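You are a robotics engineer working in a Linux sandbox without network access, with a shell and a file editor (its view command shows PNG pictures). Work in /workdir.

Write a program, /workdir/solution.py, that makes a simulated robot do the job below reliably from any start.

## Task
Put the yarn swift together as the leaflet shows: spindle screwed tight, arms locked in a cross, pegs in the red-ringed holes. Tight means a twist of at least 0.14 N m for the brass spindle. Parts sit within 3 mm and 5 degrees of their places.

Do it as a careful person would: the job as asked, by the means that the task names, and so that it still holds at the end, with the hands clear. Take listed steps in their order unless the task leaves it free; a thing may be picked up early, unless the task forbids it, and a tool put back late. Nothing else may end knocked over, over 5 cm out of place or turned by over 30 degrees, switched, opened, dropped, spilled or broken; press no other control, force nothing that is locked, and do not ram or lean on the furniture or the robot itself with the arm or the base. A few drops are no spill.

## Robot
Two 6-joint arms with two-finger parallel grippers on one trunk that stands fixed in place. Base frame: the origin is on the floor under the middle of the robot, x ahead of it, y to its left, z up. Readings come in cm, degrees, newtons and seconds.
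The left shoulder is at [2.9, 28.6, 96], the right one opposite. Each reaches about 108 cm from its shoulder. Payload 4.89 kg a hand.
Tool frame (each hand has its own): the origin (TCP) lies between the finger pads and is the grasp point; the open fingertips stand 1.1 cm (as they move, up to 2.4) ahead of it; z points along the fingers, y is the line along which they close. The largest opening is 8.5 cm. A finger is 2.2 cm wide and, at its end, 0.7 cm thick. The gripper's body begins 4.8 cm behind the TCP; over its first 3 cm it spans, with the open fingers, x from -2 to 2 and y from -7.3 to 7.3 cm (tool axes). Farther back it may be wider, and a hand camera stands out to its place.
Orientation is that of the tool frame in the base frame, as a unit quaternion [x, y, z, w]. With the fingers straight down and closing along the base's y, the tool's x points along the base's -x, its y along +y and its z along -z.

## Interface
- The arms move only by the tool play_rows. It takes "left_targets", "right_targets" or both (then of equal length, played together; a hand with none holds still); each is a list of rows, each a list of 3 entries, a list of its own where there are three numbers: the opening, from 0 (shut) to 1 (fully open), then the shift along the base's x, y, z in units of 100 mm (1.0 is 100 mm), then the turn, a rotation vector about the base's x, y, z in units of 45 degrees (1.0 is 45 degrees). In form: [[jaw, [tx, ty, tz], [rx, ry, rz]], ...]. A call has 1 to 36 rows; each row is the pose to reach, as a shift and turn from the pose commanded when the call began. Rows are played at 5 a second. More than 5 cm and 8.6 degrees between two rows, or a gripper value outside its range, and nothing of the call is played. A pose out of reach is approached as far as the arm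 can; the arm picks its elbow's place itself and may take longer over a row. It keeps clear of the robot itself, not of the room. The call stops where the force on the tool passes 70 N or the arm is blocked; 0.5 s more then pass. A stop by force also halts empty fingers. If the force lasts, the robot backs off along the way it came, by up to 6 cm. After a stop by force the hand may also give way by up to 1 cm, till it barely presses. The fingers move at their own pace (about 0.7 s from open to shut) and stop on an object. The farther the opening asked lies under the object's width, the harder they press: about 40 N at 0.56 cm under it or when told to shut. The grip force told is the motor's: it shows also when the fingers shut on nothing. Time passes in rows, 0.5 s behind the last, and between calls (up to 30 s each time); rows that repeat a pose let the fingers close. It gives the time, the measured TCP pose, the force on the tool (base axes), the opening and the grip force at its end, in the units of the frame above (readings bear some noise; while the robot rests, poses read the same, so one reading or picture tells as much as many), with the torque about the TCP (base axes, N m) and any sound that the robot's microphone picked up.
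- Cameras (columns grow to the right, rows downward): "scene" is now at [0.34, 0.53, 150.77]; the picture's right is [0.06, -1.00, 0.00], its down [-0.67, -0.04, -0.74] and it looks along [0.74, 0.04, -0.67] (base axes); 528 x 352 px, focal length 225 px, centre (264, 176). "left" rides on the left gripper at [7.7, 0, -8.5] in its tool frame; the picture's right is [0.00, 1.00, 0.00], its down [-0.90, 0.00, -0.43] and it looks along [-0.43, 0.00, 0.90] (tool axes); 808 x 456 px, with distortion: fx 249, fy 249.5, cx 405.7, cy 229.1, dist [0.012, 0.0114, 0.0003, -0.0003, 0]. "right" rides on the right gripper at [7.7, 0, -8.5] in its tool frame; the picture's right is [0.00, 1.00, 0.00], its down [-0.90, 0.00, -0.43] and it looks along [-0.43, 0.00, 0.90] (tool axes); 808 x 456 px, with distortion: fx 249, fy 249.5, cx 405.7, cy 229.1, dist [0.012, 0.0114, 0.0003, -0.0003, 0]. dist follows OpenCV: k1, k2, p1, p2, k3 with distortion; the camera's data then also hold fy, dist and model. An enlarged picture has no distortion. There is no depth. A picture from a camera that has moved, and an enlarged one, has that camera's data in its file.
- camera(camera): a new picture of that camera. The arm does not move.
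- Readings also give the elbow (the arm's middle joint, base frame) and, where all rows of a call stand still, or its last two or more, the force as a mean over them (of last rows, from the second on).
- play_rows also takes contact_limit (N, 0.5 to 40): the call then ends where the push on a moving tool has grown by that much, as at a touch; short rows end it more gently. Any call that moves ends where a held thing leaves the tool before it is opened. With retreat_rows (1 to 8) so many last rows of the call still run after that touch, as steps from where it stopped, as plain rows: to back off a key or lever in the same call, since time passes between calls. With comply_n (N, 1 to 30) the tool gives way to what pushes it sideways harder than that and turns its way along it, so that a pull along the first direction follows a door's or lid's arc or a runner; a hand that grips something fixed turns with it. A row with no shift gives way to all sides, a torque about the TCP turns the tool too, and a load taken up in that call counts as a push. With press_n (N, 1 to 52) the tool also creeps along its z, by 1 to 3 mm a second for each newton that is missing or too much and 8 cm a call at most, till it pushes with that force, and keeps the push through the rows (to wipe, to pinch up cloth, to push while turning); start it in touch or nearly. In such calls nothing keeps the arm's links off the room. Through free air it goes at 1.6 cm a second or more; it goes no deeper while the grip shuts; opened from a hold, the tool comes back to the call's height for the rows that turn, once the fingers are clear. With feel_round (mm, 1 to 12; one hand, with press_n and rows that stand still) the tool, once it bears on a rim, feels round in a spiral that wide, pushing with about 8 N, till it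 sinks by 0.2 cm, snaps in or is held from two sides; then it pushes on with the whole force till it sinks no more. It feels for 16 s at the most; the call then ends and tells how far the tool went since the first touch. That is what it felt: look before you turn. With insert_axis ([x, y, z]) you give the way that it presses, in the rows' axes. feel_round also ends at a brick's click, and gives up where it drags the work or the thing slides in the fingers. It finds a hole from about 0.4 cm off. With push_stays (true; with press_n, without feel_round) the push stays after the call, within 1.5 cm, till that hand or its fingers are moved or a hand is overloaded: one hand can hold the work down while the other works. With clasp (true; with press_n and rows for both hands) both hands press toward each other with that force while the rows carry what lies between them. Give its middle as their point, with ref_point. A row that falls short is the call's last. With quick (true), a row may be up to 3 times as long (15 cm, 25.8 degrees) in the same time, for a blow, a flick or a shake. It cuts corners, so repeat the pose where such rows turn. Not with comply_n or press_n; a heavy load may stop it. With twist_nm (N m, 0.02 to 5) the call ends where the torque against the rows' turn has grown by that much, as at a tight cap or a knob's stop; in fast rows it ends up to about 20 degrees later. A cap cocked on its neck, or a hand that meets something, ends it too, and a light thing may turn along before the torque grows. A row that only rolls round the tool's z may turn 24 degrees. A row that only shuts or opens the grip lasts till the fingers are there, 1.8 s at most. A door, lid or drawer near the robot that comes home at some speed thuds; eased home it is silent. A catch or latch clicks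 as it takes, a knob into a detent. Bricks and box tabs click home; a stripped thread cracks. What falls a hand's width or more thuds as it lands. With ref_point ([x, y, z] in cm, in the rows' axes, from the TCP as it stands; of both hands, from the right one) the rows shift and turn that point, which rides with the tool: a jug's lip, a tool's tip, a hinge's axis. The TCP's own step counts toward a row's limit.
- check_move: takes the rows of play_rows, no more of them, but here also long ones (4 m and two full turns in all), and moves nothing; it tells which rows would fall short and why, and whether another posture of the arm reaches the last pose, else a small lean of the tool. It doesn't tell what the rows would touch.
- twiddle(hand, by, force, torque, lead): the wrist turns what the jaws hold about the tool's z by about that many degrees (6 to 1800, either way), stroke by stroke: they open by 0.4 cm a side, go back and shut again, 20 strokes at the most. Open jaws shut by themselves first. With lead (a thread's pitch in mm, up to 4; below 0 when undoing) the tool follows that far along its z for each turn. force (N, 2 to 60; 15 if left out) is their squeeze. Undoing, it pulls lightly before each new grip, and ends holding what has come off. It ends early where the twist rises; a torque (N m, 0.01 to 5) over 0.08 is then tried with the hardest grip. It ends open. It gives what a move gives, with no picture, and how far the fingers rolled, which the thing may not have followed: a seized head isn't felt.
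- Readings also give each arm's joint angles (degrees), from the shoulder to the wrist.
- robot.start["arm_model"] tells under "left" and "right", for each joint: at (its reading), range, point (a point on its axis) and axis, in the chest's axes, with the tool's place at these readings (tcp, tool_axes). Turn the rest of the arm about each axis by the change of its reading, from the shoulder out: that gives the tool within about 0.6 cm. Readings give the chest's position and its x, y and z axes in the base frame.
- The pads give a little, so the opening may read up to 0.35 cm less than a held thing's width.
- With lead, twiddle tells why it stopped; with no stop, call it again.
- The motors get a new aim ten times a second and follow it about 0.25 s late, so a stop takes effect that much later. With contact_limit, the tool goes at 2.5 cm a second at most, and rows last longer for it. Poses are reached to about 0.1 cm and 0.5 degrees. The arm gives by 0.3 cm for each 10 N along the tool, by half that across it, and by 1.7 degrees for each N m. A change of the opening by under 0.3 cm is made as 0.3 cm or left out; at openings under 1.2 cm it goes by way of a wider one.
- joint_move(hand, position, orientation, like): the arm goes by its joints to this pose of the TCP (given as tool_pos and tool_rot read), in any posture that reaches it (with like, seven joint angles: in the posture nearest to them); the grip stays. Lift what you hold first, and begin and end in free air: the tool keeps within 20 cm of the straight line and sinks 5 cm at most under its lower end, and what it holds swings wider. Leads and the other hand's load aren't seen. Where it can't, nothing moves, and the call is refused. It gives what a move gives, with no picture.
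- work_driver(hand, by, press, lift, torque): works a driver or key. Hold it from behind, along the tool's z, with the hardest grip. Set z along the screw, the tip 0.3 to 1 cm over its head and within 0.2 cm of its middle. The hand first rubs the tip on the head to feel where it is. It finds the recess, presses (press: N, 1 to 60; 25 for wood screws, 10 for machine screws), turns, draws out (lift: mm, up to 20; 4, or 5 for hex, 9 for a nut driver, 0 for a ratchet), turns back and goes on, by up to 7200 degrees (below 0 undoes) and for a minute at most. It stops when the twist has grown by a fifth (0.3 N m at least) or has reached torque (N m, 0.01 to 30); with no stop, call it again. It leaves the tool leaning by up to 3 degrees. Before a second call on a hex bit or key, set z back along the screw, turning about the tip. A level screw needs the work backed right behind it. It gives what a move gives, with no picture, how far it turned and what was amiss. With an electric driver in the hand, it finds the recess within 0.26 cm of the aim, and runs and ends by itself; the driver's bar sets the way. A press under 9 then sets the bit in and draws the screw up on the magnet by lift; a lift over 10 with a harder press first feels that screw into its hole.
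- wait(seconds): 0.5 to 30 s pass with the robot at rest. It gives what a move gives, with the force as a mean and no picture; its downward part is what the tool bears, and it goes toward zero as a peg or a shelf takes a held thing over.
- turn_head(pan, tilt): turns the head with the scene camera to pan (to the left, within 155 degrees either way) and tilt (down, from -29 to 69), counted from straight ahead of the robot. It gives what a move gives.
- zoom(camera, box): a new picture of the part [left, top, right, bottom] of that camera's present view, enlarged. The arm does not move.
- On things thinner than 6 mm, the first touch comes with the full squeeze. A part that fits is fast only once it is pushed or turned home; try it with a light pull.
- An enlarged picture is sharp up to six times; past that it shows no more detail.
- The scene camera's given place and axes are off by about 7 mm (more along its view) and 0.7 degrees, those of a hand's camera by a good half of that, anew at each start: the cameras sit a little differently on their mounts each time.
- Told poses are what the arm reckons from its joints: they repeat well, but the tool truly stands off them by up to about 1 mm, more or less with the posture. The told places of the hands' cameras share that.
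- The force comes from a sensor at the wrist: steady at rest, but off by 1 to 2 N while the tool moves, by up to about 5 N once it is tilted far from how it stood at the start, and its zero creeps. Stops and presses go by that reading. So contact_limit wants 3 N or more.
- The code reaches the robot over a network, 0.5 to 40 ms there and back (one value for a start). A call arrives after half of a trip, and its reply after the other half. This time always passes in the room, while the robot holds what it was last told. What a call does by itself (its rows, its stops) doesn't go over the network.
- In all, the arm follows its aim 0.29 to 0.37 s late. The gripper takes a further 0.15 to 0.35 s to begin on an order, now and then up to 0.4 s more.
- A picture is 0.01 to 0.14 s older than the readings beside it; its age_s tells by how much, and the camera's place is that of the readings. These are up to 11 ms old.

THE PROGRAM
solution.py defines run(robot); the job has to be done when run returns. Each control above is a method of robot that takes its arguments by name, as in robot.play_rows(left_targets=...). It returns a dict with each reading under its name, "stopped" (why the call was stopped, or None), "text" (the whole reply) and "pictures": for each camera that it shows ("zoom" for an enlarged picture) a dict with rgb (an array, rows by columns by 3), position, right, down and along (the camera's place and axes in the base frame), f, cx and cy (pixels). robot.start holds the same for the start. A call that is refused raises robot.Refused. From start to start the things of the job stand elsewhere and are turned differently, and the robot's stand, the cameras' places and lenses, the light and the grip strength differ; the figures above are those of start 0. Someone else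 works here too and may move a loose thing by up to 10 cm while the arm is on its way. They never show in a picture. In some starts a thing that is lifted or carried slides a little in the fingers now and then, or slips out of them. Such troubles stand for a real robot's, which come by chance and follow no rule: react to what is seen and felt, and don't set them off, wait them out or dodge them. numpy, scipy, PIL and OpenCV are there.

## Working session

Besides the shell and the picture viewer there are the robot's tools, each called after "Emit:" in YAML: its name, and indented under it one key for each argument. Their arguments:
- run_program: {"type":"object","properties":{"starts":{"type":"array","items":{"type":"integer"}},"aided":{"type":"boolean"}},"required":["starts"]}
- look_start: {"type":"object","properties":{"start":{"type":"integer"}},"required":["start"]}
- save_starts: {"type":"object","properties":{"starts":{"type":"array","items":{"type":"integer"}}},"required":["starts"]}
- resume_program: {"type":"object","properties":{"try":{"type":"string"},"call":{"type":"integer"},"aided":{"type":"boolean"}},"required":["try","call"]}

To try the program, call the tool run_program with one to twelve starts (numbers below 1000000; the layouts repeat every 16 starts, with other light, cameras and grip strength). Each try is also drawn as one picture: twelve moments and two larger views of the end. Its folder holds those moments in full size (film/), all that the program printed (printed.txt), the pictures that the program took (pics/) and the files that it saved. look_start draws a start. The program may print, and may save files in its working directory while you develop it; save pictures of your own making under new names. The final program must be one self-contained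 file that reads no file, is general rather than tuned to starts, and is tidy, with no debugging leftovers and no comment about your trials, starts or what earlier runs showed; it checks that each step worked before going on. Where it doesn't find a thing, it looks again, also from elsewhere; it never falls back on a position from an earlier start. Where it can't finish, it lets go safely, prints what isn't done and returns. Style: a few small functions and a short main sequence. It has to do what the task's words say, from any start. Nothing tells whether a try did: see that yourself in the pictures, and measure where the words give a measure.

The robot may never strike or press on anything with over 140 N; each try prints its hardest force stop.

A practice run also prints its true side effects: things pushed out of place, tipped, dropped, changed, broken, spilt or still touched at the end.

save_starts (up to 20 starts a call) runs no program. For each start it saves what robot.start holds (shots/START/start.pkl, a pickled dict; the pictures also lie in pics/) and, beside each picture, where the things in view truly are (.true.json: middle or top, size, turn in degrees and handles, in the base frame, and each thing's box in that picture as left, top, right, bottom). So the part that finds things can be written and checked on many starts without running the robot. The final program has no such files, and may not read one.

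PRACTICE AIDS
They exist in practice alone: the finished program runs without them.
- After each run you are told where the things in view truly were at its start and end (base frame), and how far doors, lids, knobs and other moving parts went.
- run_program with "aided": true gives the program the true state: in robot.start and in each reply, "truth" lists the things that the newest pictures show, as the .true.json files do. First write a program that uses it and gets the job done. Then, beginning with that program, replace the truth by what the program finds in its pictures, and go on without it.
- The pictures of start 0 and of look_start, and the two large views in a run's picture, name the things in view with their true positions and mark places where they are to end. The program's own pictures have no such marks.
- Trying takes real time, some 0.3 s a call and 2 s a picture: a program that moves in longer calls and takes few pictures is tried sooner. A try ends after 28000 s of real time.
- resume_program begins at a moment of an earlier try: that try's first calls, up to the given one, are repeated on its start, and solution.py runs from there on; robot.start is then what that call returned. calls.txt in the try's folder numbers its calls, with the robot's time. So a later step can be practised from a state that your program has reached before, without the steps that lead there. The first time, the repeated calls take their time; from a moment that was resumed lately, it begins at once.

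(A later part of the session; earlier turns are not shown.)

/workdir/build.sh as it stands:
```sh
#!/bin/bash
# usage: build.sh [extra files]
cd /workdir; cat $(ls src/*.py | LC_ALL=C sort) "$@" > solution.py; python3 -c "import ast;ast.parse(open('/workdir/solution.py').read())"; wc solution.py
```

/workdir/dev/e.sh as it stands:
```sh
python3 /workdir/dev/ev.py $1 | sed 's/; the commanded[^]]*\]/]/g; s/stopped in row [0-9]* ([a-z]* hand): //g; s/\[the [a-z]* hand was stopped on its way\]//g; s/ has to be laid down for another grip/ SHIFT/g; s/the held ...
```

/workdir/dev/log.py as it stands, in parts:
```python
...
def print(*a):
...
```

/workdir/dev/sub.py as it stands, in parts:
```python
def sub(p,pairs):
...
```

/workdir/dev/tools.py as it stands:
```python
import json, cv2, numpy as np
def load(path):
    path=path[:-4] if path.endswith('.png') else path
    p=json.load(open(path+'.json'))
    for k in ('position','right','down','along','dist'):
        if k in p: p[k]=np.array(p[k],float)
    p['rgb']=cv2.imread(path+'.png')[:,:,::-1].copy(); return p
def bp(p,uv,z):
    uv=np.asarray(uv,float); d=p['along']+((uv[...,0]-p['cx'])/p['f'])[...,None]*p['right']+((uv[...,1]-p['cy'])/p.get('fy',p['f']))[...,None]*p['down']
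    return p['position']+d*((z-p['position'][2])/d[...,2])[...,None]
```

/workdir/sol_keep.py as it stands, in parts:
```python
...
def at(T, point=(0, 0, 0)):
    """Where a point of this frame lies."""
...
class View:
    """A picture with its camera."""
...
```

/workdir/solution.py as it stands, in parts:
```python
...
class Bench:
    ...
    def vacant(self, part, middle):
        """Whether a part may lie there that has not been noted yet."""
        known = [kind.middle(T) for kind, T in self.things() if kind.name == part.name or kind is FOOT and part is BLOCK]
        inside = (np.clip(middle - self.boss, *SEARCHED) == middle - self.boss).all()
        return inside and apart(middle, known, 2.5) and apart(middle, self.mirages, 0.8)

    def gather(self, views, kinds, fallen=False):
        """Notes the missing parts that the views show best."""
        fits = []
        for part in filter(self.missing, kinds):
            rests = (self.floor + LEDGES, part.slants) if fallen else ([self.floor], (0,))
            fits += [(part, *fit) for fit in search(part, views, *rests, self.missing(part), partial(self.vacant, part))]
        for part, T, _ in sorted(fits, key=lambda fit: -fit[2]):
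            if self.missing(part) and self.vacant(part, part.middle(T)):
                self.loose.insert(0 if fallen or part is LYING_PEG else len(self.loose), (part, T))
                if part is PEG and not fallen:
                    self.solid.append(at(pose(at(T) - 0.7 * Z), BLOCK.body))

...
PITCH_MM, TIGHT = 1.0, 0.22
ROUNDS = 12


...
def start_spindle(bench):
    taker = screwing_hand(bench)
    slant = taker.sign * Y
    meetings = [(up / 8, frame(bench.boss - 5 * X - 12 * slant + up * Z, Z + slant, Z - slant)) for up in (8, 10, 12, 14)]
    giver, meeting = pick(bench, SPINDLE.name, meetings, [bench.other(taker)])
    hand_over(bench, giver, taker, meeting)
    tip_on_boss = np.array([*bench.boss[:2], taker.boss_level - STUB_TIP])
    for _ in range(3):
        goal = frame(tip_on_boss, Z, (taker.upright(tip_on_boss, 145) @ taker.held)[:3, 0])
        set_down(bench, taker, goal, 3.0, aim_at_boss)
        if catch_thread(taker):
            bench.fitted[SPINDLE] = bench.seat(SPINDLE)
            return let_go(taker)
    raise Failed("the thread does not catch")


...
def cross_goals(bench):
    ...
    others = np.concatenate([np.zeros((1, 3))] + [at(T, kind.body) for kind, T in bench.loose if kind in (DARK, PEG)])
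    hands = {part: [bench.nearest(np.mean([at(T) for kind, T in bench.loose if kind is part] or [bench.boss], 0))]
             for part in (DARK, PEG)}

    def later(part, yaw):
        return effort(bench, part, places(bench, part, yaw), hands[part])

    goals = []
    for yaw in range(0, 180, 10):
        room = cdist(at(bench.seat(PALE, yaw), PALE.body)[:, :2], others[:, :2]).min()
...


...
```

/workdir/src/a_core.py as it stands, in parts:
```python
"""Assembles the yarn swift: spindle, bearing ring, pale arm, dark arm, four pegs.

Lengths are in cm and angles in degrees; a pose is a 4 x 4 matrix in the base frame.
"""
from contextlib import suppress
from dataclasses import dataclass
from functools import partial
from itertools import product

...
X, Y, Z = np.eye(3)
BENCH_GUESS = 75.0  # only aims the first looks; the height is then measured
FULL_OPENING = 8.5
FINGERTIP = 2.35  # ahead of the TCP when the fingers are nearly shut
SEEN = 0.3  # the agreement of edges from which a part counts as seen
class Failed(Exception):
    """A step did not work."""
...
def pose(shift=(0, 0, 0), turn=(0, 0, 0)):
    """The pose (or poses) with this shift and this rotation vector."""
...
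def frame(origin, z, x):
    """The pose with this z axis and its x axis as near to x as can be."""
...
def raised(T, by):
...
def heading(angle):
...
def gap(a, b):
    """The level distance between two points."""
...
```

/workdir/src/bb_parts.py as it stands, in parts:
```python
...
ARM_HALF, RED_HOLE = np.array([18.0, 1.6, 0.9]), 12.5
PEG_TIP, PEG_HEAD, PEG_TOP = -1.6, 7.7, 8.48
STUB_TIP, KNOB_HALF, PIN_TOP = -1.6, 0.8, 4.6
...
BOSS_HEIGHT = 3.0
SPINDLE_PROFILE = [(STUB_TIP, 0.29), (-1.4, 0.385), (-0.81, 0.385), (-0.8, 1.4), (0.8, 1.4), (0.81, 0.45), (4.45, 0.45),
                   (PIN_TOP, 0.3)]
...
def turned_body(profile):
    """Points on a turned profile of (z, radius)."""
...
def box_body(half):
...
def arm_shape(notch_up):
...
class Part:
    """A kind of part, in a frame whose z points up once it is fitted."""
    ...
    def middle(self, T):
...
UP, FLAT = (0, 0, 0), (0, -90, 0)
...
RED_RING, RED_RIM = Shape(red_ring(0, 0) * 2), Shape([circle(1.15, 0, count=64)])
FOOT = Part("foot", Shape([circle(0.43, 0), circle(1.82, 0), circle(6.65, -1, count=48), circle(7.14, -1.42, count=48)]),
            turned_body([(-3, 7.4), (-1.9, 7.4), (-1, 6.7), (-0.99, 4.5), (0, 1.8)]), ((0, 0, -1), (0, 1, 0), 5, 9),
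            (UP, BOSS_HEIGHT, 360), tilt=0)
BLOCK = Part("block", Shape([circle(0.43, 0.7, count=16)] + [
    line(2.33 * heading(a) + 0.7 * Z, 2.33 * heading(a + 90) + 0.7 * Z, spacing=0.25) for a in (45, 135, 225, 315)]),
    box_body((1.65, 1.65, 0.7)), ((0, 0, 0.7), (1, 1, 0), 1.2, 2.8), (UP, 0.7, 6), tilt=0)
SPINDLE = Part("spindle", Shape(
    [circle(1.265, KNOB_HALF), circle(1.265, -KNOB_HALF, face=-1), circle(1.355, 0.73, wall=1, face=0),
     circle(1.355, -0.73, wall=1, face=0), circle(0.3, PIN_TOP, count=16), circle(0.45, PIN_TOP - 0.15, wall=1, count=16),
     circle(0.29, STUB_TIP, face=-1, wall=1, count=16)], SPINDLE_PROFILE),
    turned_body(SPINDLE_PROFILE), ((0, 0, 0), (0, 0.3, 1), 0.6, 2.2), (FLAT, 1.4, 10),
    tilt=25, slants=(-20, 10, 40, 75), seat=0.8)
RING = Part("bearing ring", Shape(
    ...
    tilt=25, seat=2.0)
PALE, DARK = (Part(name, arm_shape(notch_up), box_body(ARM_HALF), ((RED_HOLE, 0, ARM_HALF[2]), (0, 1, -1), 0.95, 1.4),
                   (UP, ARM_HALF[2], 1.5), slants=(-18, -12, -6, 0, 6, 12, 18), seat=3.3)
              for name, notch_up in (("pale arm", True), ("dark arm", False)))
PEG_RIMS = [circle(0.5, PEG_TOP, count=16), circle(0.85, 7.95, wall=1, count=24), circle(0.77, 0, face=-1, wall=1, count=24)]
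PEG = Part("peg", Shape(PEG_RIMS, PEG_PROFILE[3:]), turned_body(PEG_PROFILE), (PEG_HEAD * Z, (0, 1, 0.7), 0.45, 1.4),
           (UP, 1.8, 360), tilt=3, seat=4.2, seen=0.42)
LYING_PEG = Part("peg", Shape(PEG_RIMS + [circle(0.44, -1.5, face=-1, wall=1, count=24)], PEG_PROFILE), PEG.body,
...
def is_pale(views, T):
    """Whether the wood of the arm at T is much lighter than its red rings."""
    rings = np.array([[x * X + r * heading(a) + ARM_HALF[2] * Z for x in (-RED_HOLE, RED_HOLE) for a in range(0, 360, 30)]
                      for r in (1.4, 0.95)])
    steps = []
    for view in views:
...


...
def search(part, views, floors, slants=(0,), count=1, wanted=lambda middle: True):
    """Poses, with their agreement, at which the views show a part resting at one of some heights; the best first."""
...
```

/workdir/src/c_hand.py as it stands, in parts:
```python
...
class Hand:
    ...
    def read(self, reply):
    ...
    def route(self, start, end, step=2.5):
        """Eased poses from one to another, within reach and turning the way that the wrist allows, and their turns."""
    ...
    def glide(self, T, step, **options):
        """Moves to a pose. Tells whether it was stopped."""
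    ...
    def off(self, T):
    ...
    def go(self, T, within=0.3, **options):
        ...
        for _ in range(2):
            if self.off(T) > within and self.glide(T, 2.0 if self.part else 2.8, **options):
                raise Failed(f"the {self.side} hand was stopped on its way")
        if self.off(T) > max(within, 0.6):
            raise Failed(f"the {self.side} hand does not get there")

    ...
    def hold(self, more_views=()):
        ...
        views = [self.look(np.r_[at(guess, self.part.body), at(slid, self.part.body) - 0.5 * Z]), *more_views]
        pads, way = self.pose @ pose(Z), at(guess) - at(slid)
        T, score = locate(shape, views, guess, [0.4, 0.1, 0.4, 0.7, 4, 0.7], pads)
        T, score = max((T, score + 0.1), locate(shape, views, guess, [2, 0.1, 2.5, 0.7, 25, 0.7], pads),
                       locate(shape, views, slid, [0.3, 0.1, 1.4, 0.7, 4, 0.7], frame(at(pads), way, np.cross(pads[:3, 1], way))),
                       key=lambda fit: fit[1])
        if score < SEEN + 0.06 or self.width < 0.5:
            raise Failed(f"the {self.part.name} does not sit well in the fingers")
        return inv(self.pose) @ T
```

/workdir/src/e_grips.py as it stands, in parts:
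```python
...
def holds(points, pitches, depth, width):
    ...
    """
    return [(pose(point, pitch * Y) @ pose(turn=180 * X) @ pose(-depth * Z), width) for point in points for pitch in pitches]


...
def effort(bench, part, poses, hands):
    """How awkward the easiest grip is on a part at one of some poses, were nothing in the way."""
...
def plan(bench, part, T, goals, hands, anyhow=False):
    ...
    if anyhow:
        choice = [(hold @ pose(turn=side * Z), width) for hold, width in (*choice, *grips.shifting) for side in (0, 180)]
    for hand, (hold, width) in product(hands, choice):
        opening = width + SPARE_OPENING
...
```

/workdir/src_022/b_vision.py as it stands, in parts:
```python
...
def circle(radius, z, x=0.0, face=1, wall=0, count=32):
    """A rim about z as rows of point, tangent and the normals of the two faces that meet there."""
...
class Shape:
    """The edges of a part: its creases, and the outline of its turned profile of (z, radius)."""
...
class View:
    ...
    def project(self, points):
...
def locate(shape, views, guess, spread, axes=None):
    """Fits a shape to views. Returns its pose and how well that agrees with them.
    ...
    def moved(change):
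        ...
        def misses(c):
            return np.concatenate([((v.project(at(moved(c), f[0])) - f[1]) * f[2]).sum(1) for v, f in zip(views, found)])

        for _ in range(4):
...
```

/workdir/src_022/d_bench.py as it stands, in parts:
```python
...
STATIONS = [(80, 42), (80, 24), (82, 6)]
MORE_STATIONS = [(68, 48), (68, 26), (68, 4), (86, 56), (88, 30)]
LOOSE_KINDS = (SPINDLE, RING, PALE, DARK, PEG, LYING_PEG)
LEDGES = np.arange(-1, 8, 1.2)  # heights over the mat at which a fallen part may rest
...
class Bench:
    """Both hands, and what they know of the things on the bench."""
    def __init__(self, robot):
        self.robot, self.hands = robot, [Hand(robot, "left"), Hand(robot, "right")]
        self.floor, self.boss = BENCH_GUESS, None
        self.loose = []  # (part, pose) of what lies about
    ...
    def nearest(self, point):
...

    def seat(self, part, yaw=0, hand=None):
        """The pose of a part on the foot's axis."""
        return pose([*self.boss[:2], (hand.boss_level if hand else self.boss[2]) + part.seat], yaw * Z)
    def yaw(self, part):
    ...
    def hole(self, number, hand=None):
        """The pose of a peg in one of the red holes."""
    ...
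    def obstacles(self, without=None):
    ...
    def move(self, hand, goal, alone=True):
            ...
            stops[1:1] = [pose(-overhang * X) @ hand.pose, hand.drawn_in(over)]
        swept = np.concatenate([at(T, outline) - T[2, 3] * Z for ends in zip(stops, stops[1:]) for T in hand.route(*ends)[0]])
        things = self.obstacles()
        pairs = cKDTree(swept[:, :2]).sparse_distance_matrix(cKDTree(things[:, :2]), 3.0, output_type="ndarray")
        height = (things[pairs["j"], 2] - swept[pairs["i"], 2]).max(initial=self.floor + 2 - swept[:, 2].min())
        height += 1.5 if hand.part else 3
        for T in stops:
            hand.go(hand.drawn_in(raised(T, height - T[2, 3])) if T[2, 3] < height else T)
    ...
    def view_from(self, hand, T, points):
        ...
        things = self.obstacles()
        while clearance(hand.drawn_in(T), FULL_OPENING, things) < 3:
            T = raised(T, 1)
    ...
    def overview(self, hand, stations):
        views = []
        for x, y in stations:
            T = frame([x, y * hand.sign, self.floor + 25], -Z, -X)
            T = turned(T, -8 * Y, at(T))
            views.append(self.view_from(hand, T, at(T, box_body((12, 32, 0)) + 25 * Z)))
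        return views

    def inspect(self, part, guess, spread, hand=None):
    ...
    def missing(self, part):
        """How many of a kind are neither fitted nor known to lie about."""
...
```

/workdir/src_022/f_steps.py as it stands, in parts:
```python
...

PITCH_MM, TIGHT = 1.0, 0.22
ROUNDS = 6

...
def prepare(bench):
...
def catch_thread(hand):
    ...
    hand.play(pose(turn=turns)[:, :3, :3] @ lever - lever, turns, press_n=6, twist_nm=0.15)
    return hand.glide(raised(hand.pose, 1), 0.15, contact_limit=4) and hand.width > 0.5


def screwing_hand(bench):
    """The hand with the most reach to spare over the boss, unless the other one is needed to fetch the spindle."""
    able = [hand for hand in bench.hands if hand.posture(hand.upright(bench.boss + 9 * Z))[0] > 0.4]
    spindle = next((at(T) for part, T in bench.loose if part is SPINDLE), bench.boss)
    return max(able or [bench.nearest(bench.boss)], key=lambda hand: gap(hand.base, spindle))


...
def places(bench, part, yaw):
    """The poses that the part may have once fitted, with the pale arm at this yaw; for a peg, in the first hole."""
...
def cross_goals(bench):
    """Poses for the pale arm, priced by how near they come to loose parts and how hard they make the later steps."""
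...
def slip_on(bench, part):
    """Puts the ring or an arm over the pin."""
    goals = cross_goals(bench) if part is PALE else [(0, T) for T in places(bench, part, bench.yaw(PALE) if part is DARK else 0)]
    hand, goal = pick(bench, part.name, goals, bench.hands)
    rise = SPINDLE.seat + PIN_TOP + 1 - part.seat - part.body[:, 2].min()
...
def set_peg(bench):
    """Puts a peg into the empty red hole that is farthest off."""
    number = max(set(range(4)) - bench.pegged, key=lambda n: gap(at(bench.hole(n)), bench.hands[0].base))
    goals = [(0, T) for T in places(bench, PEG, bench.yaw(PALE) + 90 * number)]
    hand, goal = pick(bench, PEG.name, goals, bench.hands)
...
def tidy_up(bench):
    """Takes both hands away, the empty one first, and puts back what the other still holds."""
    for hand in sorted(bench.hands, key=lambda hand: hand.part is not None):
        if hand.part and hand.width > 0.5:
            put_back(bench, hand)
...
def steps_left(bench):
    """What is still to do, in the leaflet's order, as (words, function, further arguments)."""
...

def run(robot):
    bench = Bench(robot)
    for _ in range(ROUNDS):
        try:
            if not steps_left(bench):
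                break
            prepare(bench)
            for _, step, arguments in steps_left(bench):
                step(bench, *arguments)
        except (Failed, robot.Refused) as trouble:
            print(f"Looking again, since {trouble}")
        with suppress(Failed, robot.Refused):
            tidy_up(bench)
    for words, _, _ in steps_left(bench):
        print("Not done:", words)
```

```bash
cd /workdir && cp -r src src_026 && cat > dev/foot1.py <<'E'
from lab import *
from tools import load
import re
for d in sorted(glob.glob('/workdir/runs/02[356]_start*')):
    fs=sorted(glob.glob(d+'/pics/*zoom*.png'))
    m=re.search(r'calibrate.*boss \[(.*?)\]',open(d+'/log.txt').read())
    boss=np.array(m.group(1).split(),float)
    v=View(load(fs[0]),np.eye(4)); t=time.time()
    a=search(FOOT,[v],[75.0]); t1=time.time()
    b=search(FOOT,[v],75+np.arange(-6,7,1.5))
    print(d[-11:],boss,'one',[(at(T)-boss,round(s,2)) for T,s in a[:1]],'all',[(at(T)-boss,round(s,2)) for T,s in b[:2]],round(time.time()-t1,1),flush=True)
E
cd dev && python3 foot1.py
```

```text
023_start18 [81.48  8.14 78.  ] one [(array([-0.644,  0.176,  1.199]), np.float64(0.76))] all [(array([-0.644,  0.176,  1.199]), np.float64(0.76)), (array([-0.645,  0.182,  1.199]), np.float64(0.76))] 5.7
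023_start19 [81.54 -1.95 78.1 ] one [(array([0.28 , 0.378, 0.124]), np.float64(0.74))] all [(array([0.28 , 0.378, 0.124]), np.float64(0.74)), (array([ 0.757, -0.037, -1.303]), np.float64(0.72))] 6.0
023_start20 [81.42  8.1  77.98] one [(array([-0.36 ,  0.022,  0.006]), np.float64(0.75))] all [(array([-0.36 ,  0.022,  0.006]), np.float64(0.75)), (array([-0.39 ,  0.011,  0.178]), np.float64(0.74))] 6.0
023_start21 [81.47  2.96 78.07] one [(array([-0.339,  0.24 ,  0.181]), np.float64(0.64))] all [(array([-0.863,  0.422,  1.778]), np.float64(0.74)), (array([-0.881,  0.429,  1.863]), np.float64(0.72))] 6.1
023_start22 [81.49 -1.98 78.05] one [(array([-0.085, -0.474,  0.357]), np.float64(0.64))] all [(array([-0.624,  0.08 ,  1.954]), np.float64(0.71)), (array([-0.634,  0.094,  2.014]), np.float64(0.71))] 6.0
023_start24 [81.52 -1.96 78.16] one [(array([-0.118,  0.415,  1.359]), np.float64(0.73))] all [(array([-0.118,  0.415,  1.359]), np.float64(0.73)), (array([-0.15 ,  0.448,  1.463]), np.float64(0.72))] 5.9
023_start25 [86.52 -2.01 78.1 ] one [(array([-0.348,  0.205,  0.779]), np.float64(0.73))] all [(array([-0.513,  0.331,  1.105]), np.float64(0.73)), (array([-0.348,  0.205,  0.779]), np.float64(0.73))] 5.9
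023_start27 [86.47  8.06 78.12] one [(array([-0.234, -0.066,  0.269]), np.float64(0.75))] all [(array([-0.234, -0.066,  0.269]), np.float64(0.75)), (array([-0.379, -0.077,  0.509]), np.float64(0.74))] 5.9
023_start28 [81.51 13.05 78.11] one [(array([0.319, 0.279, 0.016]), np.float64(0.65))] all [(array([-0.24 , -0.188,  1.604]), np.float64(0.73)), (array([-0.256, -0.204,  1.671]), np.float64(0.72))] 6.1
023_start29 [81.46 13.02 78.08] one [(array([-0.499,  0.119,  0.269]), np.float64(0.72))] all [(array([-0.499,  0.119,  0.269]), np.float64(0.72)), (array([-0.517,  0.097,  0.372]), np.float64(0.71))] 5.9
023_start30 [81.54  3.   78.15] one [(array([-0.38 ,  0.319,  0.708]), np.float64(0.7))] all [(array([-0.572,  0.414,  1.366]), np.float64(0.75)), (array([-0.604,  0.427,  1.52 ]), np.float64(0.72))] 6.0
023_start31 [81.5   2.98 78.05] one [(array([-0.429, -0.181,  0.375]), np.float64(0.65))] all [(array([-0.938,  0.032,  1.951]), np.float64(0.74)), (array([-0.95 ,  0.033,  2.021]), np.float64(0.74))] 5.9
025_start32 [81.49  2.96 78.09] one [(array([ 0.292,  0.129, -0.16 ]), np.float64(0.63))] all [(array([-0.278,  0.336,  1.461]), np.float64(0.74)), (array([-0.297,  0.342,  1.556]), np.float64(0.72))] 6.1
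025_start33 [81.54 -6.95 78.11] one [(array([-0.374, -0.163, -0.287]), np.float64(0.68))] all [(array([-0.786,  0.5  ,  1.078]), np.float64(0.71)), (array([-0.374, -0.163, -0.287]), np.float64(0.68))] 6.0
025_start34 [81.48  7.97 78.07] one [(array([-0.226,  0.09 ,  0.004]), np.float64(0.65))] all [(array([-0.752, -0.04 ,  1.6  ]), np.float64(0.75)), (array([-0.775, -0.048,  1.699]), np.float64(0.73))] 6.0
025_start36 [81.5   7.97 78.09] one [(array([-0.217, -0.032, -0.035]), np.float64(0.64))] all [(array([-0.732, -0.152,  1.549]), np.float64(0.74)), (array([-0.745, -0.159,  1.616]), np.float64(0.74))] 6.2
025_start39 [81.54  8.06 78.13] one [(array([ 0.463, -0.514, -1.032]), np.float64(0.7))] all [(array([-0.075, -0.623,  0.552]), np.float64(0.76)), (array([ 0.463, -0.514, -1.032]), np.float64(0.7))] 6.1
025_start40 [81.44 -2.11 78.12] one [(array([-0.584,  0.942,  0.98 ]), np.float64(0.71))] all [(array([-0.584,  0.942,  0.98 ]), np.float64(0.71)), (array([-0.593,  0.947,  1.002]), np.float64(0.71))] 6.0
025_start41 [86.52 -2.05 78.2 ] one [(array([-1.209,  0.529,  0.821]), np.float64(0.71))] all [(array([-1.209,  0.529,  0.821]), np.float64(0.71)), (array([-1.181,  0.523,  0.769]), np.float64(0.7))] 6.1
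025_start42 [81.51  7.98 78.11] one [(array([-0.129, -0.139, -0.049]), np.float64(0.65))] all [(array([-0.658, -0.257,  1.55 ]), np.float64(0.75)), (array([-0.665, -0.262,  1.593]), np.float64(0.75))] 6.2
025_start43 [86.48  8.   78.12] one [(array([-0.4  , -0.213,  0.669]), np.float64(0.74))] all [(array([-0.578, -0.231,  0.963]), np.float64(0.74)), (array([-0.4  , -0.213,  0.669]), np.float64(0.74))] 6.0
025_start44 [81.55 12.99 78.14] one [(array([-0.869, -0.426,  1.515]), np.float64(0.73))] all [(array([-0.876, -0.438,  1.575]), np.float64(0.73)), (array([-0.869, -0.426,  1.515]), np.float64(0.73))] 5.9
025_start45 [81.5  13.01 78.08] one [(array([ 0.059, -0.204, -0.614]), np.float64(0.69))] all [(array([-0.476, -0.641,  1.001]), np.float64(0.74)), (array([ 0.059, -0.204, -0.614]), np.float64(0.69))] 6.1
025_start46 [81.53  2.99 78.11] one [(array([-0.674,  0.385,  0.737]), np.float64(0.75))] all [(array([-0.674,  0.385,  0.737]), np.float64(0.75)), (array([-0.683,  0.385,  0.806]), np.float64(0.74))] 6.1
026_start40 [81.44 -2.12 78.1 ] one [(array([-0.585,  0.952,  1.002]), np.float64(0.71))] all [(array([-0.585,  0.952,  1.002]), np.float64(0.71)), (array([-0.592,  0.956,  1.018]), np.float64(0.71))] 6.2
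026_start41 [86.54 -2.04 78.2 ] one [(array([-0.625,  0.184, -0.338]), np.float64(0.68))] all [(array([-1.448,  0.675,  1.255]), np.float64(0.68)), (array([-0.625,  0.184, -0.338]), np.float64(0.68))] 6.2
026_start43 [86.5   7.99 78.15] one [(array([-0.417, -0.203,  0.63 ]), np.float64(0.74))] all [(array([-0.605, -0.216,  0.937]), np.float64(0.75)), (array([-0.417, -0.203,  0.63 ]), np.float64(0.74))] 6.1
026_start48 [81.49  3.   78.08] one [(array([-0.185,  0.21 ,  0.865]), np.float64(0.73))] all [(array([-0.223,  0.229,  1.014]), np.float64(0.74)), (array([-0.185,  0.21 ,  0.865]), np.float64(0.73))] 6.0
026_start49 [81.56 -6.98 78.15] one [(array([ 0.071, -0.083, -0.071]), np.float64(0.71))] all [(array([-0.434,  0.709,  1.451]), np.float64(0.71)), (array([ 0.094, -0.135, -0.181]), np.float64(0.71))] 6.2
026_start50 [81.5   7.96 78.07] one [(array([-0.039, -0.331, -0.179]), np.float64(0.65))] all [(array([-0.562, -0.423,  1.394]), np.float64(0.76)), (array([-0.589, -0.431,  1.515]), np.float64(0.75))] 6.1
026_start51 [81.47 -2.03 78.1 ] one [(array([-0.296, -0.495, -0.017]), np.float64(0.7))] all [(array([-0.795,  0.047,  1.565]), np.float64(0.73)), (array([-0.296, -0.495, -0.017]), np.float64(0.7))] 6.2
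026_start53 [81.53  3.07 78.11] one [(array([-0.585, -0.104,  0.624]), np.float64(0.65))] all [(array([-1.087,  0.096,  2.186]), np.float64(0.74)), (array([-1.096,  0.1  ,  2.241]), np.float64(0.73))] 6.1
026_start54 [81.49 -2.01 78.13] one [(array([-0.547,  0.526,  1.054]), np.float64(0.73))] all [(array([-0.547,  0.526,  1.054]), np.float64(0.73)), (array([-0.552,  0.526,  1.058]), np.float64(0.73))] 6.0
026_start57 [86.47 -1.96 78.02] one [(array([-0.595,  0.453,  0.66 ]), np.float64(0.71))] all [(array([-0.595,  0.453,  0.66 ]), np.float64(0.71)), (array([-0.732,  0.553,  0.903]), np.float64(0.7))] 6.0
026_start60 [81.48 13.11 78.1 ] one [(array([-0.47 , -0.26 ,  0.984]), np.float64(0.73))] all [(array([-0.47 , -0.26 ,  0.984]), np.float64(0.73)), (array([-0.486, -0.285,  1.067]), np.float64(0.72))] 6.1
026_start63 [81.48  3.   77.96] one [(array([-0.901,  0.457,  1.064]), np.float64(0.74))] all [(array([-0.901,  0.457,  1.064]), np.float64(0.74)), (array([-0.914,  0.458,  1.122]), np.float64(0.74))] 5.9
```

```bash
cd /workdir && cat > dev/foot2.py <<'E'
from lab import *
from tools import load
import re
for d in sorted(glob.glob('/workdir/runs/02[356]_start*')):
    fs=sorted(glob.glob(d+'/pics/*zoom*.png'))
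    m=re.search(r'calibrate.*boss \[(.*?)\]',open(d+'/log.txt').read())
    boss=np.array(m.group(1).split(),float)
    out=[]
    for ids in ((21,24),(20,21)):
        v=[View(load(fs[i]),np.eye(4)) for i in ids]; t=time.time()
        b=search(FOOT,v,75.3+np.arange(-6,7,1.5))
        out+=[(np.round(at(T)-boss,2).tolist(),round(float(s),2)) for T,s in b[:1]]
    print(d[-11:],out,round(time.time()-t,1),flush=True)
E
cd dev && timeout 570 python3 foot2.py
```

```text
023_start18 [([-0.66, 0.17, 1.19], 0.48), ([-0.16, 0.28, -0.07], 0.7)] 11.8
023_start19 [([0.25, 0.16, -0.55], 0.58), ([0.65, -0.03, -1.14], 0.79)] 10.9
023_start20 [([-0.44, 0.12, 1.41], 0.58), ([0.11, 0.11, -1.29], 0.72)] 11.0
023_start21 [([-0.34, 0.25, 0.31], 0.65), ([-0.42, 0.26, 0.54], 0.73)] 11.7
023_start22 [([-0.1, -0.35, 0.83], 0.68), ([-0.2, -0.33, 0.89], 0.72)] 11.6
023_start24 [([-0.75, -0.07, 1.13], 0.52), ([0.34, 0.01, 0.12], 0.74)] 11.5
023_start25 [([-0.44, 0.21, 0.61], 0.73), ([0.29, -0.15, -0.26], 0.74)] 11.5
023_start27 [([-0.27, -0.08, 0.42], 0.76), ([0.39, 0.02, -0.96], 0.72)] 11.2
023_start28 [([-0.24, -0.22, 1.6], 0.5), ([0.21, 0.15, 0.21], 0.7)] 11.2
023_start29 [([0.13, 0.13, -0.06], 0.55), ([0.0, 0.54, -1.15], 0.73)] 11.3
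023_start30 [([-0.33, 0.19, 0.29], 0.74), ([-0.09, 0.22, -0.07], 0.74)] 11.8
023_start31 [([-0.39, -0.25, 0.09], 0.64), ([-0.5, -0.09, 0.95], 0.73)] 11.6
025_start32 [([-0.21, 0.3, 1.29], 0.51), ([0.23, 0.07, 0.24], 0.7)] 11.4
025_start33 [([0.22, 0.7, 0.51], 0.5), ([-0.43, -0.12, -0.1], 0.74)] 10.7
025_start34 [([-0.71, 0.01, 1.0], 0.7), ([-0.27, 0.07, 0.19], 0.72)] 11.2
025_start36 [([-0.58, -0.19, 1.07], 0.72), ([-0.3, -0.08, 0.33], 0.75)] 10.7
025_start39 [([-0.03, -0.62, 0.52], 0.52), ([0.43, -0.57, -0.67], 0.74)] 11.4
025_start40 [([-0.52, 0.6, 0.24], 0.67), ([-0.03, 0.48, -0.44], 0.72)] 11.2
025_start41 [([-0.59, 0.14, -0.37], 0.64), ([-0.7, 0.17, -0.19], 0.77)] 10.6
025_start42 [([-0.68, -0.26, 1.64], 0.72), ([-0.23, -0.15, 0.25], 0.74)] 11.1
025_start43 [([-0.47, -0.24, 0.85], 0.72), ([0.21, -0.14, -0.28], 0.73)] 11.5
025_start44 [([-0.38, -0.05, 0.28], 0.64), ([-0.43, -0.05, 0.29], 0.72)] 11.8
025_start45 [([0.03, -0.41, 0.22], 0.59), ([-0.05, -0.28, -0.29], 0.78)] 10.9
025_start46 [([-0.18, 0.26, -0.22], 0.58), ([-0.31, 0.2, -0.4], 0.72)] 11.8
026_start40 [([-0.51, 0.61, 0.27], 0.67), ([-0.03, 0.47, -0.44], 0.71)] 11.3
```

```bash
cd /workdir && python3 - <<'E'
import sys; sys.path.insert(0,'/workdir/dev')
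from sub import sub
sub('a_core.py',[
('''"""Assembles the yarn swift: spindle, bearing ring, pale arm, dark arm, four pegs.

Lengths are in cm and angles in degrees; a pose is a 4 x 4 matrix in the base frame.
"""
from contextlib''','''"""Assembles the yarn swift: spindle, bearing ring, pale arm, dark arm, four pegs.

Parts are found, on the bench and in the fingers, by fitting their edges to pictures of the hand cameras.
Each step checks its result; after any trouble the bench is surveyed anew and the work goes on from there.
Lengths are in cm and angles in degrees; a pose is a 4 x 4 matrix in the base frame.
"""
from collections import Counter
from contextlib'''),
('''BENCH_GUESS = 75.0  # only aims the first looks; the height is then measured
''','''BENCH_HEIGHTS = np.arange(69, 82, 1.5)  # at which the foot is looked for
'''),
])
sub('b_vision.py',[
('''            return np.concatenate([((v.project(at(moved(c), f[0])) - f[1]) * f[2]).sum(1) for v, f in zip(views, found)])
''','''            return np.concatenate([((view.project(at(moved(c), points)) - pixels) * normals).sum(1)
                                   for view, (points, pixels, normals, _) in zip(views, found)])
'''),
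])
sub('bb_parts.py',[
('''    [circle(1.265, KNOB_HALF), circle(1.265, -KNOB_HALF, face=-1), circle(1.355, 0.73, wall=1, face=0),
     circle(1.355, -0.73, wall=1, face=0), circle(0.3, PIN_TOP, count=16), circle(0.45, PIN_TOP - 0.15, wall=1, count=16),
     circle(0.29, STUB_TIP, face=-1, wall=1, count=16)], SPINDLE_PROFILE),
''','''    [circle(1.265, KNOB_HALF), circle(1.265, -KNOB_HALF, face=-1),
     circle(1.355, 0.73, wall=1, face=0), circle(1.355, -0.73, wall=1, face=0),
     circle(0.3, PIN_TOP, count=16), circle(0.45, PIN_TOP - 0.15, wall=1, count=16),
     circle(0.29, STUB_TIP, face=-1, wall=1, count=16)], SPINDLE_PROFILE),
'''),
('''PALE, DARK = (Part(name, arm_shape(notch_up), box_body(ARM_HALF), ((RED_HOLE, 0, ARM_HALF[2]), (0, 1, -1), 0.95, 1.4),
''','''PALE, DARK = (Part(name, arm_shape(notch_up), box_body(ARM_HALF), ((RED_HOLE, 0, ARM_HALF[2]), (0, 1, -1), 0.95, 1.4),
'''),
('''PEG_RIMS = [circle(0.5, PEG_TOP, count=16), circle(0.85, 7.95, wall=1, count=24), circle(0.77, 0, face=-1, wall=1, count=24)]
''','''PEG_RIMS = [circle(0.5, PEG_TOP, count=16), circle(0.85, 7.95, wall=1, count=24),
            circle(0.77, 0, face=-1, wall=1, count=24)]
'''),
('''FOOT = Part("foot", Shape([circle(0.43, 0), circle(1.82, 0), circle(6.65, -1, count=48), circle(7.14, -1.42, count=48)]),
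            turned_body([(-3, 7.4), (-1.9, 7.4), (-1, 6.7), (-0.99, 4.5), (0, 1.8)]), ((0, 0, -1), (0, 1, 0), 5, 9),
            (UP, BOSS_HEIGHT, 360), tilt=0)
''','''FOOT = Part("foot", Shape(
    [circle(0.43, 0), circle(1.82, 0), circle(6.65, -1, count=48), circle(7.14, -1.42, count=48)]),
    turned_body([(-3, 7.4), (-1.9, 7.4), (-1, 6.7), (-0.99, 4.5), (0, 1.8)]), ((0, 0, -1), (0, 1, 0), 5, 9),
    (UP, BOSS_HEIGHT, 360), tilt=0)
'''),
('''    rings = np.array([[x * X + r * heading(a) + ARM_HALF[2] * Z for x in (-RED_HOLE, RED_HOLE) for a in range(0, 360, 30)]
                      for r in (1.4, 0.95)])
''','''    rings = np.array([[[x, 0, ARM_HALF[2]] + r * heading(a) for x in (-RED_HOLE, RED_HOLE) for a in range(0, 360, 30)]
                      for r in (1.4, 0.95)])
'''),
])
sub('c_hand.py',[
('''            if self.off(T) > within and self.glide(T, 2.0 if self.part else 2.8, **options):
                raise Failed(f"the {self.side} hand was stopped on its way")
''','''            if self.off(T) > within and self.glide(T, 1.2 if self.part else 2.8, **options):
                lost = self.part and self.width < EMPTY
                raise Failed(f"the {self.part.name} slipped out" if lost else f"the {self.side} hand was stopped")
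'''),
('''        pads, way = self.pose @ pose(Z), at(guess) - at(slid)
        T, score = locate(shape, views, guess, [0.4, 0.1, 0.4, 0.7, 4, 0.7], pads)
        T, score = max((T, score + 0.1), locate(shape, views, guess, [2, 0.1, 2.5, 0.7, 25, 0.7], pads),
                       locate(shape, views, slid, [0.3, 0.1, 1.4, 0.7, 4, 0.7], frame(at(pads), way, np.cross(pads[:3, 1], way))),
                       key=lambda fit: fit[1])
        if score < SEEN + 0.06 or self.width < 0.5:
''','''        pads, way = self.pose @ pose(Z), at(guess) - at(slid)
        slide = frame(at(pads), way, np.cross(pads[:3, 1], way))
        T, score = locate(shape, views, guess, [0.4, 0.1, 0.4, 0.7, 4, 0.7], pads)
        T, score = max((T, score + 0.1), locate(shape, views, guess, [2, 0.1, 2.5, 0.7, 25, 0.7], pads),
                       locate(shape, views, slid, [0.3, 0.1, 1.4, 0.7, 4, 0.7], slide), key=lambda fit: fit[1])
        if score < SEEN + 0.06 or self.width < EMPTY:
'''),
])
sub('a_core.py',[('''FULL_OPENING = 8.5
''','''FULL_OPENING, EMPTY = 8.5, 0.5  # shut fingers that are nearer than that hold nothing
''')])
sub('d_bench.py',[
('self.floor, self.boss = BENCH_GUESS, None','self.floor, self.boss = BENCH_HEIGHTS.mean(), None'),
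('''    def seat(self, part, yaw=0, hand=None):
''','''    def whereabouts(self, part):
        """The middle of the loose parts of a kind, or the boss where there are none."""
        return np.mean([at(T) for kind, T in self.loose if kind is part] or [self.boss], 0)

    def seat(self, part, yaw=0, hand=None):
'''),
('''        swept = np.concatenate([at(T, outline) - T[2, 3] * Z for ends in zip(stops, stops[1:]) for T in hand.route(*ends)[0]])
        things = self.obstacles()
        pairs = cKDTree(swept[:, :2]).sparse_distance_matrix(cKDTree(things[:, :2]), 3.0, output_type="ndarray")
        height = (things[pairs["j"], 2] - swept[pairs["i"], 2]).max(initial=self.floor + 2 - swept[:, 2].min())
        height += 3
''','''        way = [T for ends in zip(stops, stops[1:]) for T in hand.route(*ends)[0]]
        swept, things = np.concatenate([at(T, outline) - T[2, 3] * Z for T in way]), self.obstacles()
        pairs = cKDTree(swept[:, :2]).sparse_distance_matrix(cKDTree(things[:, :2]), MARGIN, output_type="ndarray")
        over_mat = self.floor + 0.5 - swept[:, 2].min()
        height = (things[pairs["j"], 2] - swept[pairs["i"], 2]).max(initial=over_mat) + MARGIN
'''),
('FULL_OPENING, things) < 3:','FULL_OPENING, things) < MARGIN:'),
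('''LOOSE_KINDS =''','''MARGIN = 3.0  # kept from other things on the way
LOOSE_KINDS ='''),
('''        views = []
        for stations, hand in product((STATIONS[2:], STATIONS[:2] + MORE_STATIONS), self.hands):
            views += self.overview(hand, stations)
            for T, _ in search(FOOT, views, [self.floor]):
                self.boss = at(T)
                return
''','''        for stations, hand in product((STATIONS[1:], MORE_STATIONS), self.hands):
            for T, _ in search(FOOT, self.overview(hand, stations), BENCH_HEIGHTS):
                self.boss, self.floor = at(T), T[2, 3] - BOSS_HEIGHT
                return
'''),
('''        known = [kind.middle(T) for kind, T in self.things() if kind.name == part.name or kind is FOOT and part is BLOCK]
''','''        known = [kind.middle(T) for kind, T in self.things() if kind.name == part.name or (kind, part) == (FOOT, BLOCK)]
'''),
('''            fits += [(part, *fit) for fit in search(part, views, *rests, self.missing(part), partial(self.vacant, part))]
''','''            found = search(part, views, *rests, self.missing(part), partial(self.vacant, part))
            fits += [(part, T, score) for T, score in found]
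'''),
])
sub('e_grips.py',[
('''    return [(pose(point, pitch * Y) @ pose(turn=180 * X) @ pose(-depth * Z), width) for point in points for pitch in pitches]
''','''    down = pose(turn=180 * X) @ pose(-depth * Z)
    return [(pose(point, pitch * Y) @ down, width) for point in points for pitch in pitches]
'''),
('''        choice = [(hold @ pose(turn=side * Z), width) for hold, width in (*choice, *grips.shifting) for side in (0, 180)]
''','''        choice = [(hold @ pose(turn=side * Z), width) for hold, width in [*choice, *grips.shifting]
                  for side in (0, 180)]
'''),
])
sub('f_steps.py',[
('ROUNDS = 12\n','TRIES = 7  # for each step\n'),
('''PITCH_MM, TIGHT = 1.0, 0.22
''','''PITCH_MM = 1.0
TIGHT = 0.22  # N m, with a margin over the 0.14 that is asked
'''),
('and hand.width > 0.5\n\n','and hand.width > EMPTY\n\n'),
('if hand.part and hand.width > 0.5:','if hand.part and hand.width > EMPTY:'),
('''    spindle = next((at(T) for part, T in bench.loose if part is SPINDLE), bench.boss)
    return max(able or [bench.nearest(bench.boss)], key=lambda hand: gap(hand.base, spindle))
''','''    return max(able or [bench.nearest(bench.boss)], key=lambda hand: gap(hand.base, bench.whereabouts(SPINDLE)))
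'''),
('''    """The hand with the most reach to spare over the boss, unless the other one is needed to fetch the spindle."""
''','''    """Of the hands that reach the boss, the one that is farther from the spindle."""
'''),
('''    meetings = [(up / 8, frame(bench.boss - 5 * X - 12 * slant + up * Z, Z + slant, Z - slant)) for up in (8, 10, 12, 14)]
''','''    lowest = frame(bench.boss - 5 * X - 12 * slant + 8 * Z, Z + slant, Z - slant)
    meetings = [(up / 8, raised(lowest, up)) for up in (0, 2, 4, 6)]
'''),
('''    hands = {part: [bench.nearest(np.mean([at(T) for kind, T in bench.loose if kind is part] or [bench.boss], 0))]
             for part in (DARK, PEG)}

    def later(part, yaw):
        return effort(bench, part, places(bench, part, yaw), hands[part])
''','''
    def later(part, yaw):
        return effort(bench, part, places(bench, part, yaw), [bench.nearest(bench.whereabouts(part))])
'''),
('''    goals = cross_goals(bench) if part is PALE else [(0, T) for T in places(bench, part, bench.yaw(PALE) if part is DARK else 0)]
''','''    yaw = bench.yaw(PALE) if part is DARK else 0
    goals = cross_goals(bench) if part is PALE else [(0, T) for T in places(bench, part, yaw)]
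'''),
('''    number = max(set(range(4)) - bench.pegged, key=lambda n: gap(at(bench.hole(n)), bench.hands[0].base))
''','''    shoulder = bench.nearest(bench.whereabouts(PEG)).base
    number = max(set(range(4)) - bench.pegged, key=lambda n: gap(at(bench.hole(n)), shoulder))
'''),
(('def run(robot):',None),'''def run(robot):
    bench, tries = Bench(robot), Counter()
    while steps_left(bench) and max(tries.values(), default=0) < TRIES:
        try:
            prepare(bench)
            for _, step, arguments in steps_left(bench):
                step(bench, *arguments)
        except (Failed, robot.Refused) as trouble:
            print("Trouble:", trouble)
        tries[len(steps_left(bench))] += 1
        with suppress(Failed, robot.Refused):
            tidy_up(bench)
    for words, _, _ in steps_left(bench):
        print("Not done:", words)
'''),
])
E
./build.sh; awk 'length>120{print FILENAME": "FNR": "length}' solution.py; cat dev/ev.py
```

```text
 1204  7661 59040 solution.py
import sys,re,glob
for d in sorted(glob.glob('/workdir/runs/%s_*'%sys.argv[1]),key=lambda d:int(d.split('start')[-1])):
    out=d.split('start')[-1]+':'
    for l in open(d+'/log.txt'):
        if l.startswith('=='):
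            w=l.split(); out+=' |'+{'prepare':'P','start_spindle':'S','tighten_spindle':'T','slip_on':w[-2][2:3] if len(w)>6 else '?','set_peg':'g','tidy_up':'u'}[w[4]]
        elif ' lower (' in l: out+=' '+l.split()[-1]+('' if 'True' in l else '!')+(f'({first})' if float(first)>0.3 else '')
        elif ' touch (' in l: first=l.split()[5]
        elif not l.startswith(' ') or 'out of reach' in l or ('STOP' in l and not any(k in l for k in ('as much as was asked','it sank','torque asked'))):
            out+=' ['+re.sub(r'F \[.*\]:','',l.strip()).replace('Looking again, since ','')[:150]+']'
    print(out)
```

```bash
cd /workdir && sed -i "s/.replace('Looking again, since ','')/.replace('Trouble: ','')/" dev/ev.py && ./build.sh dev/log.py
```

```text
 1277  8177 63328 solution.py
```

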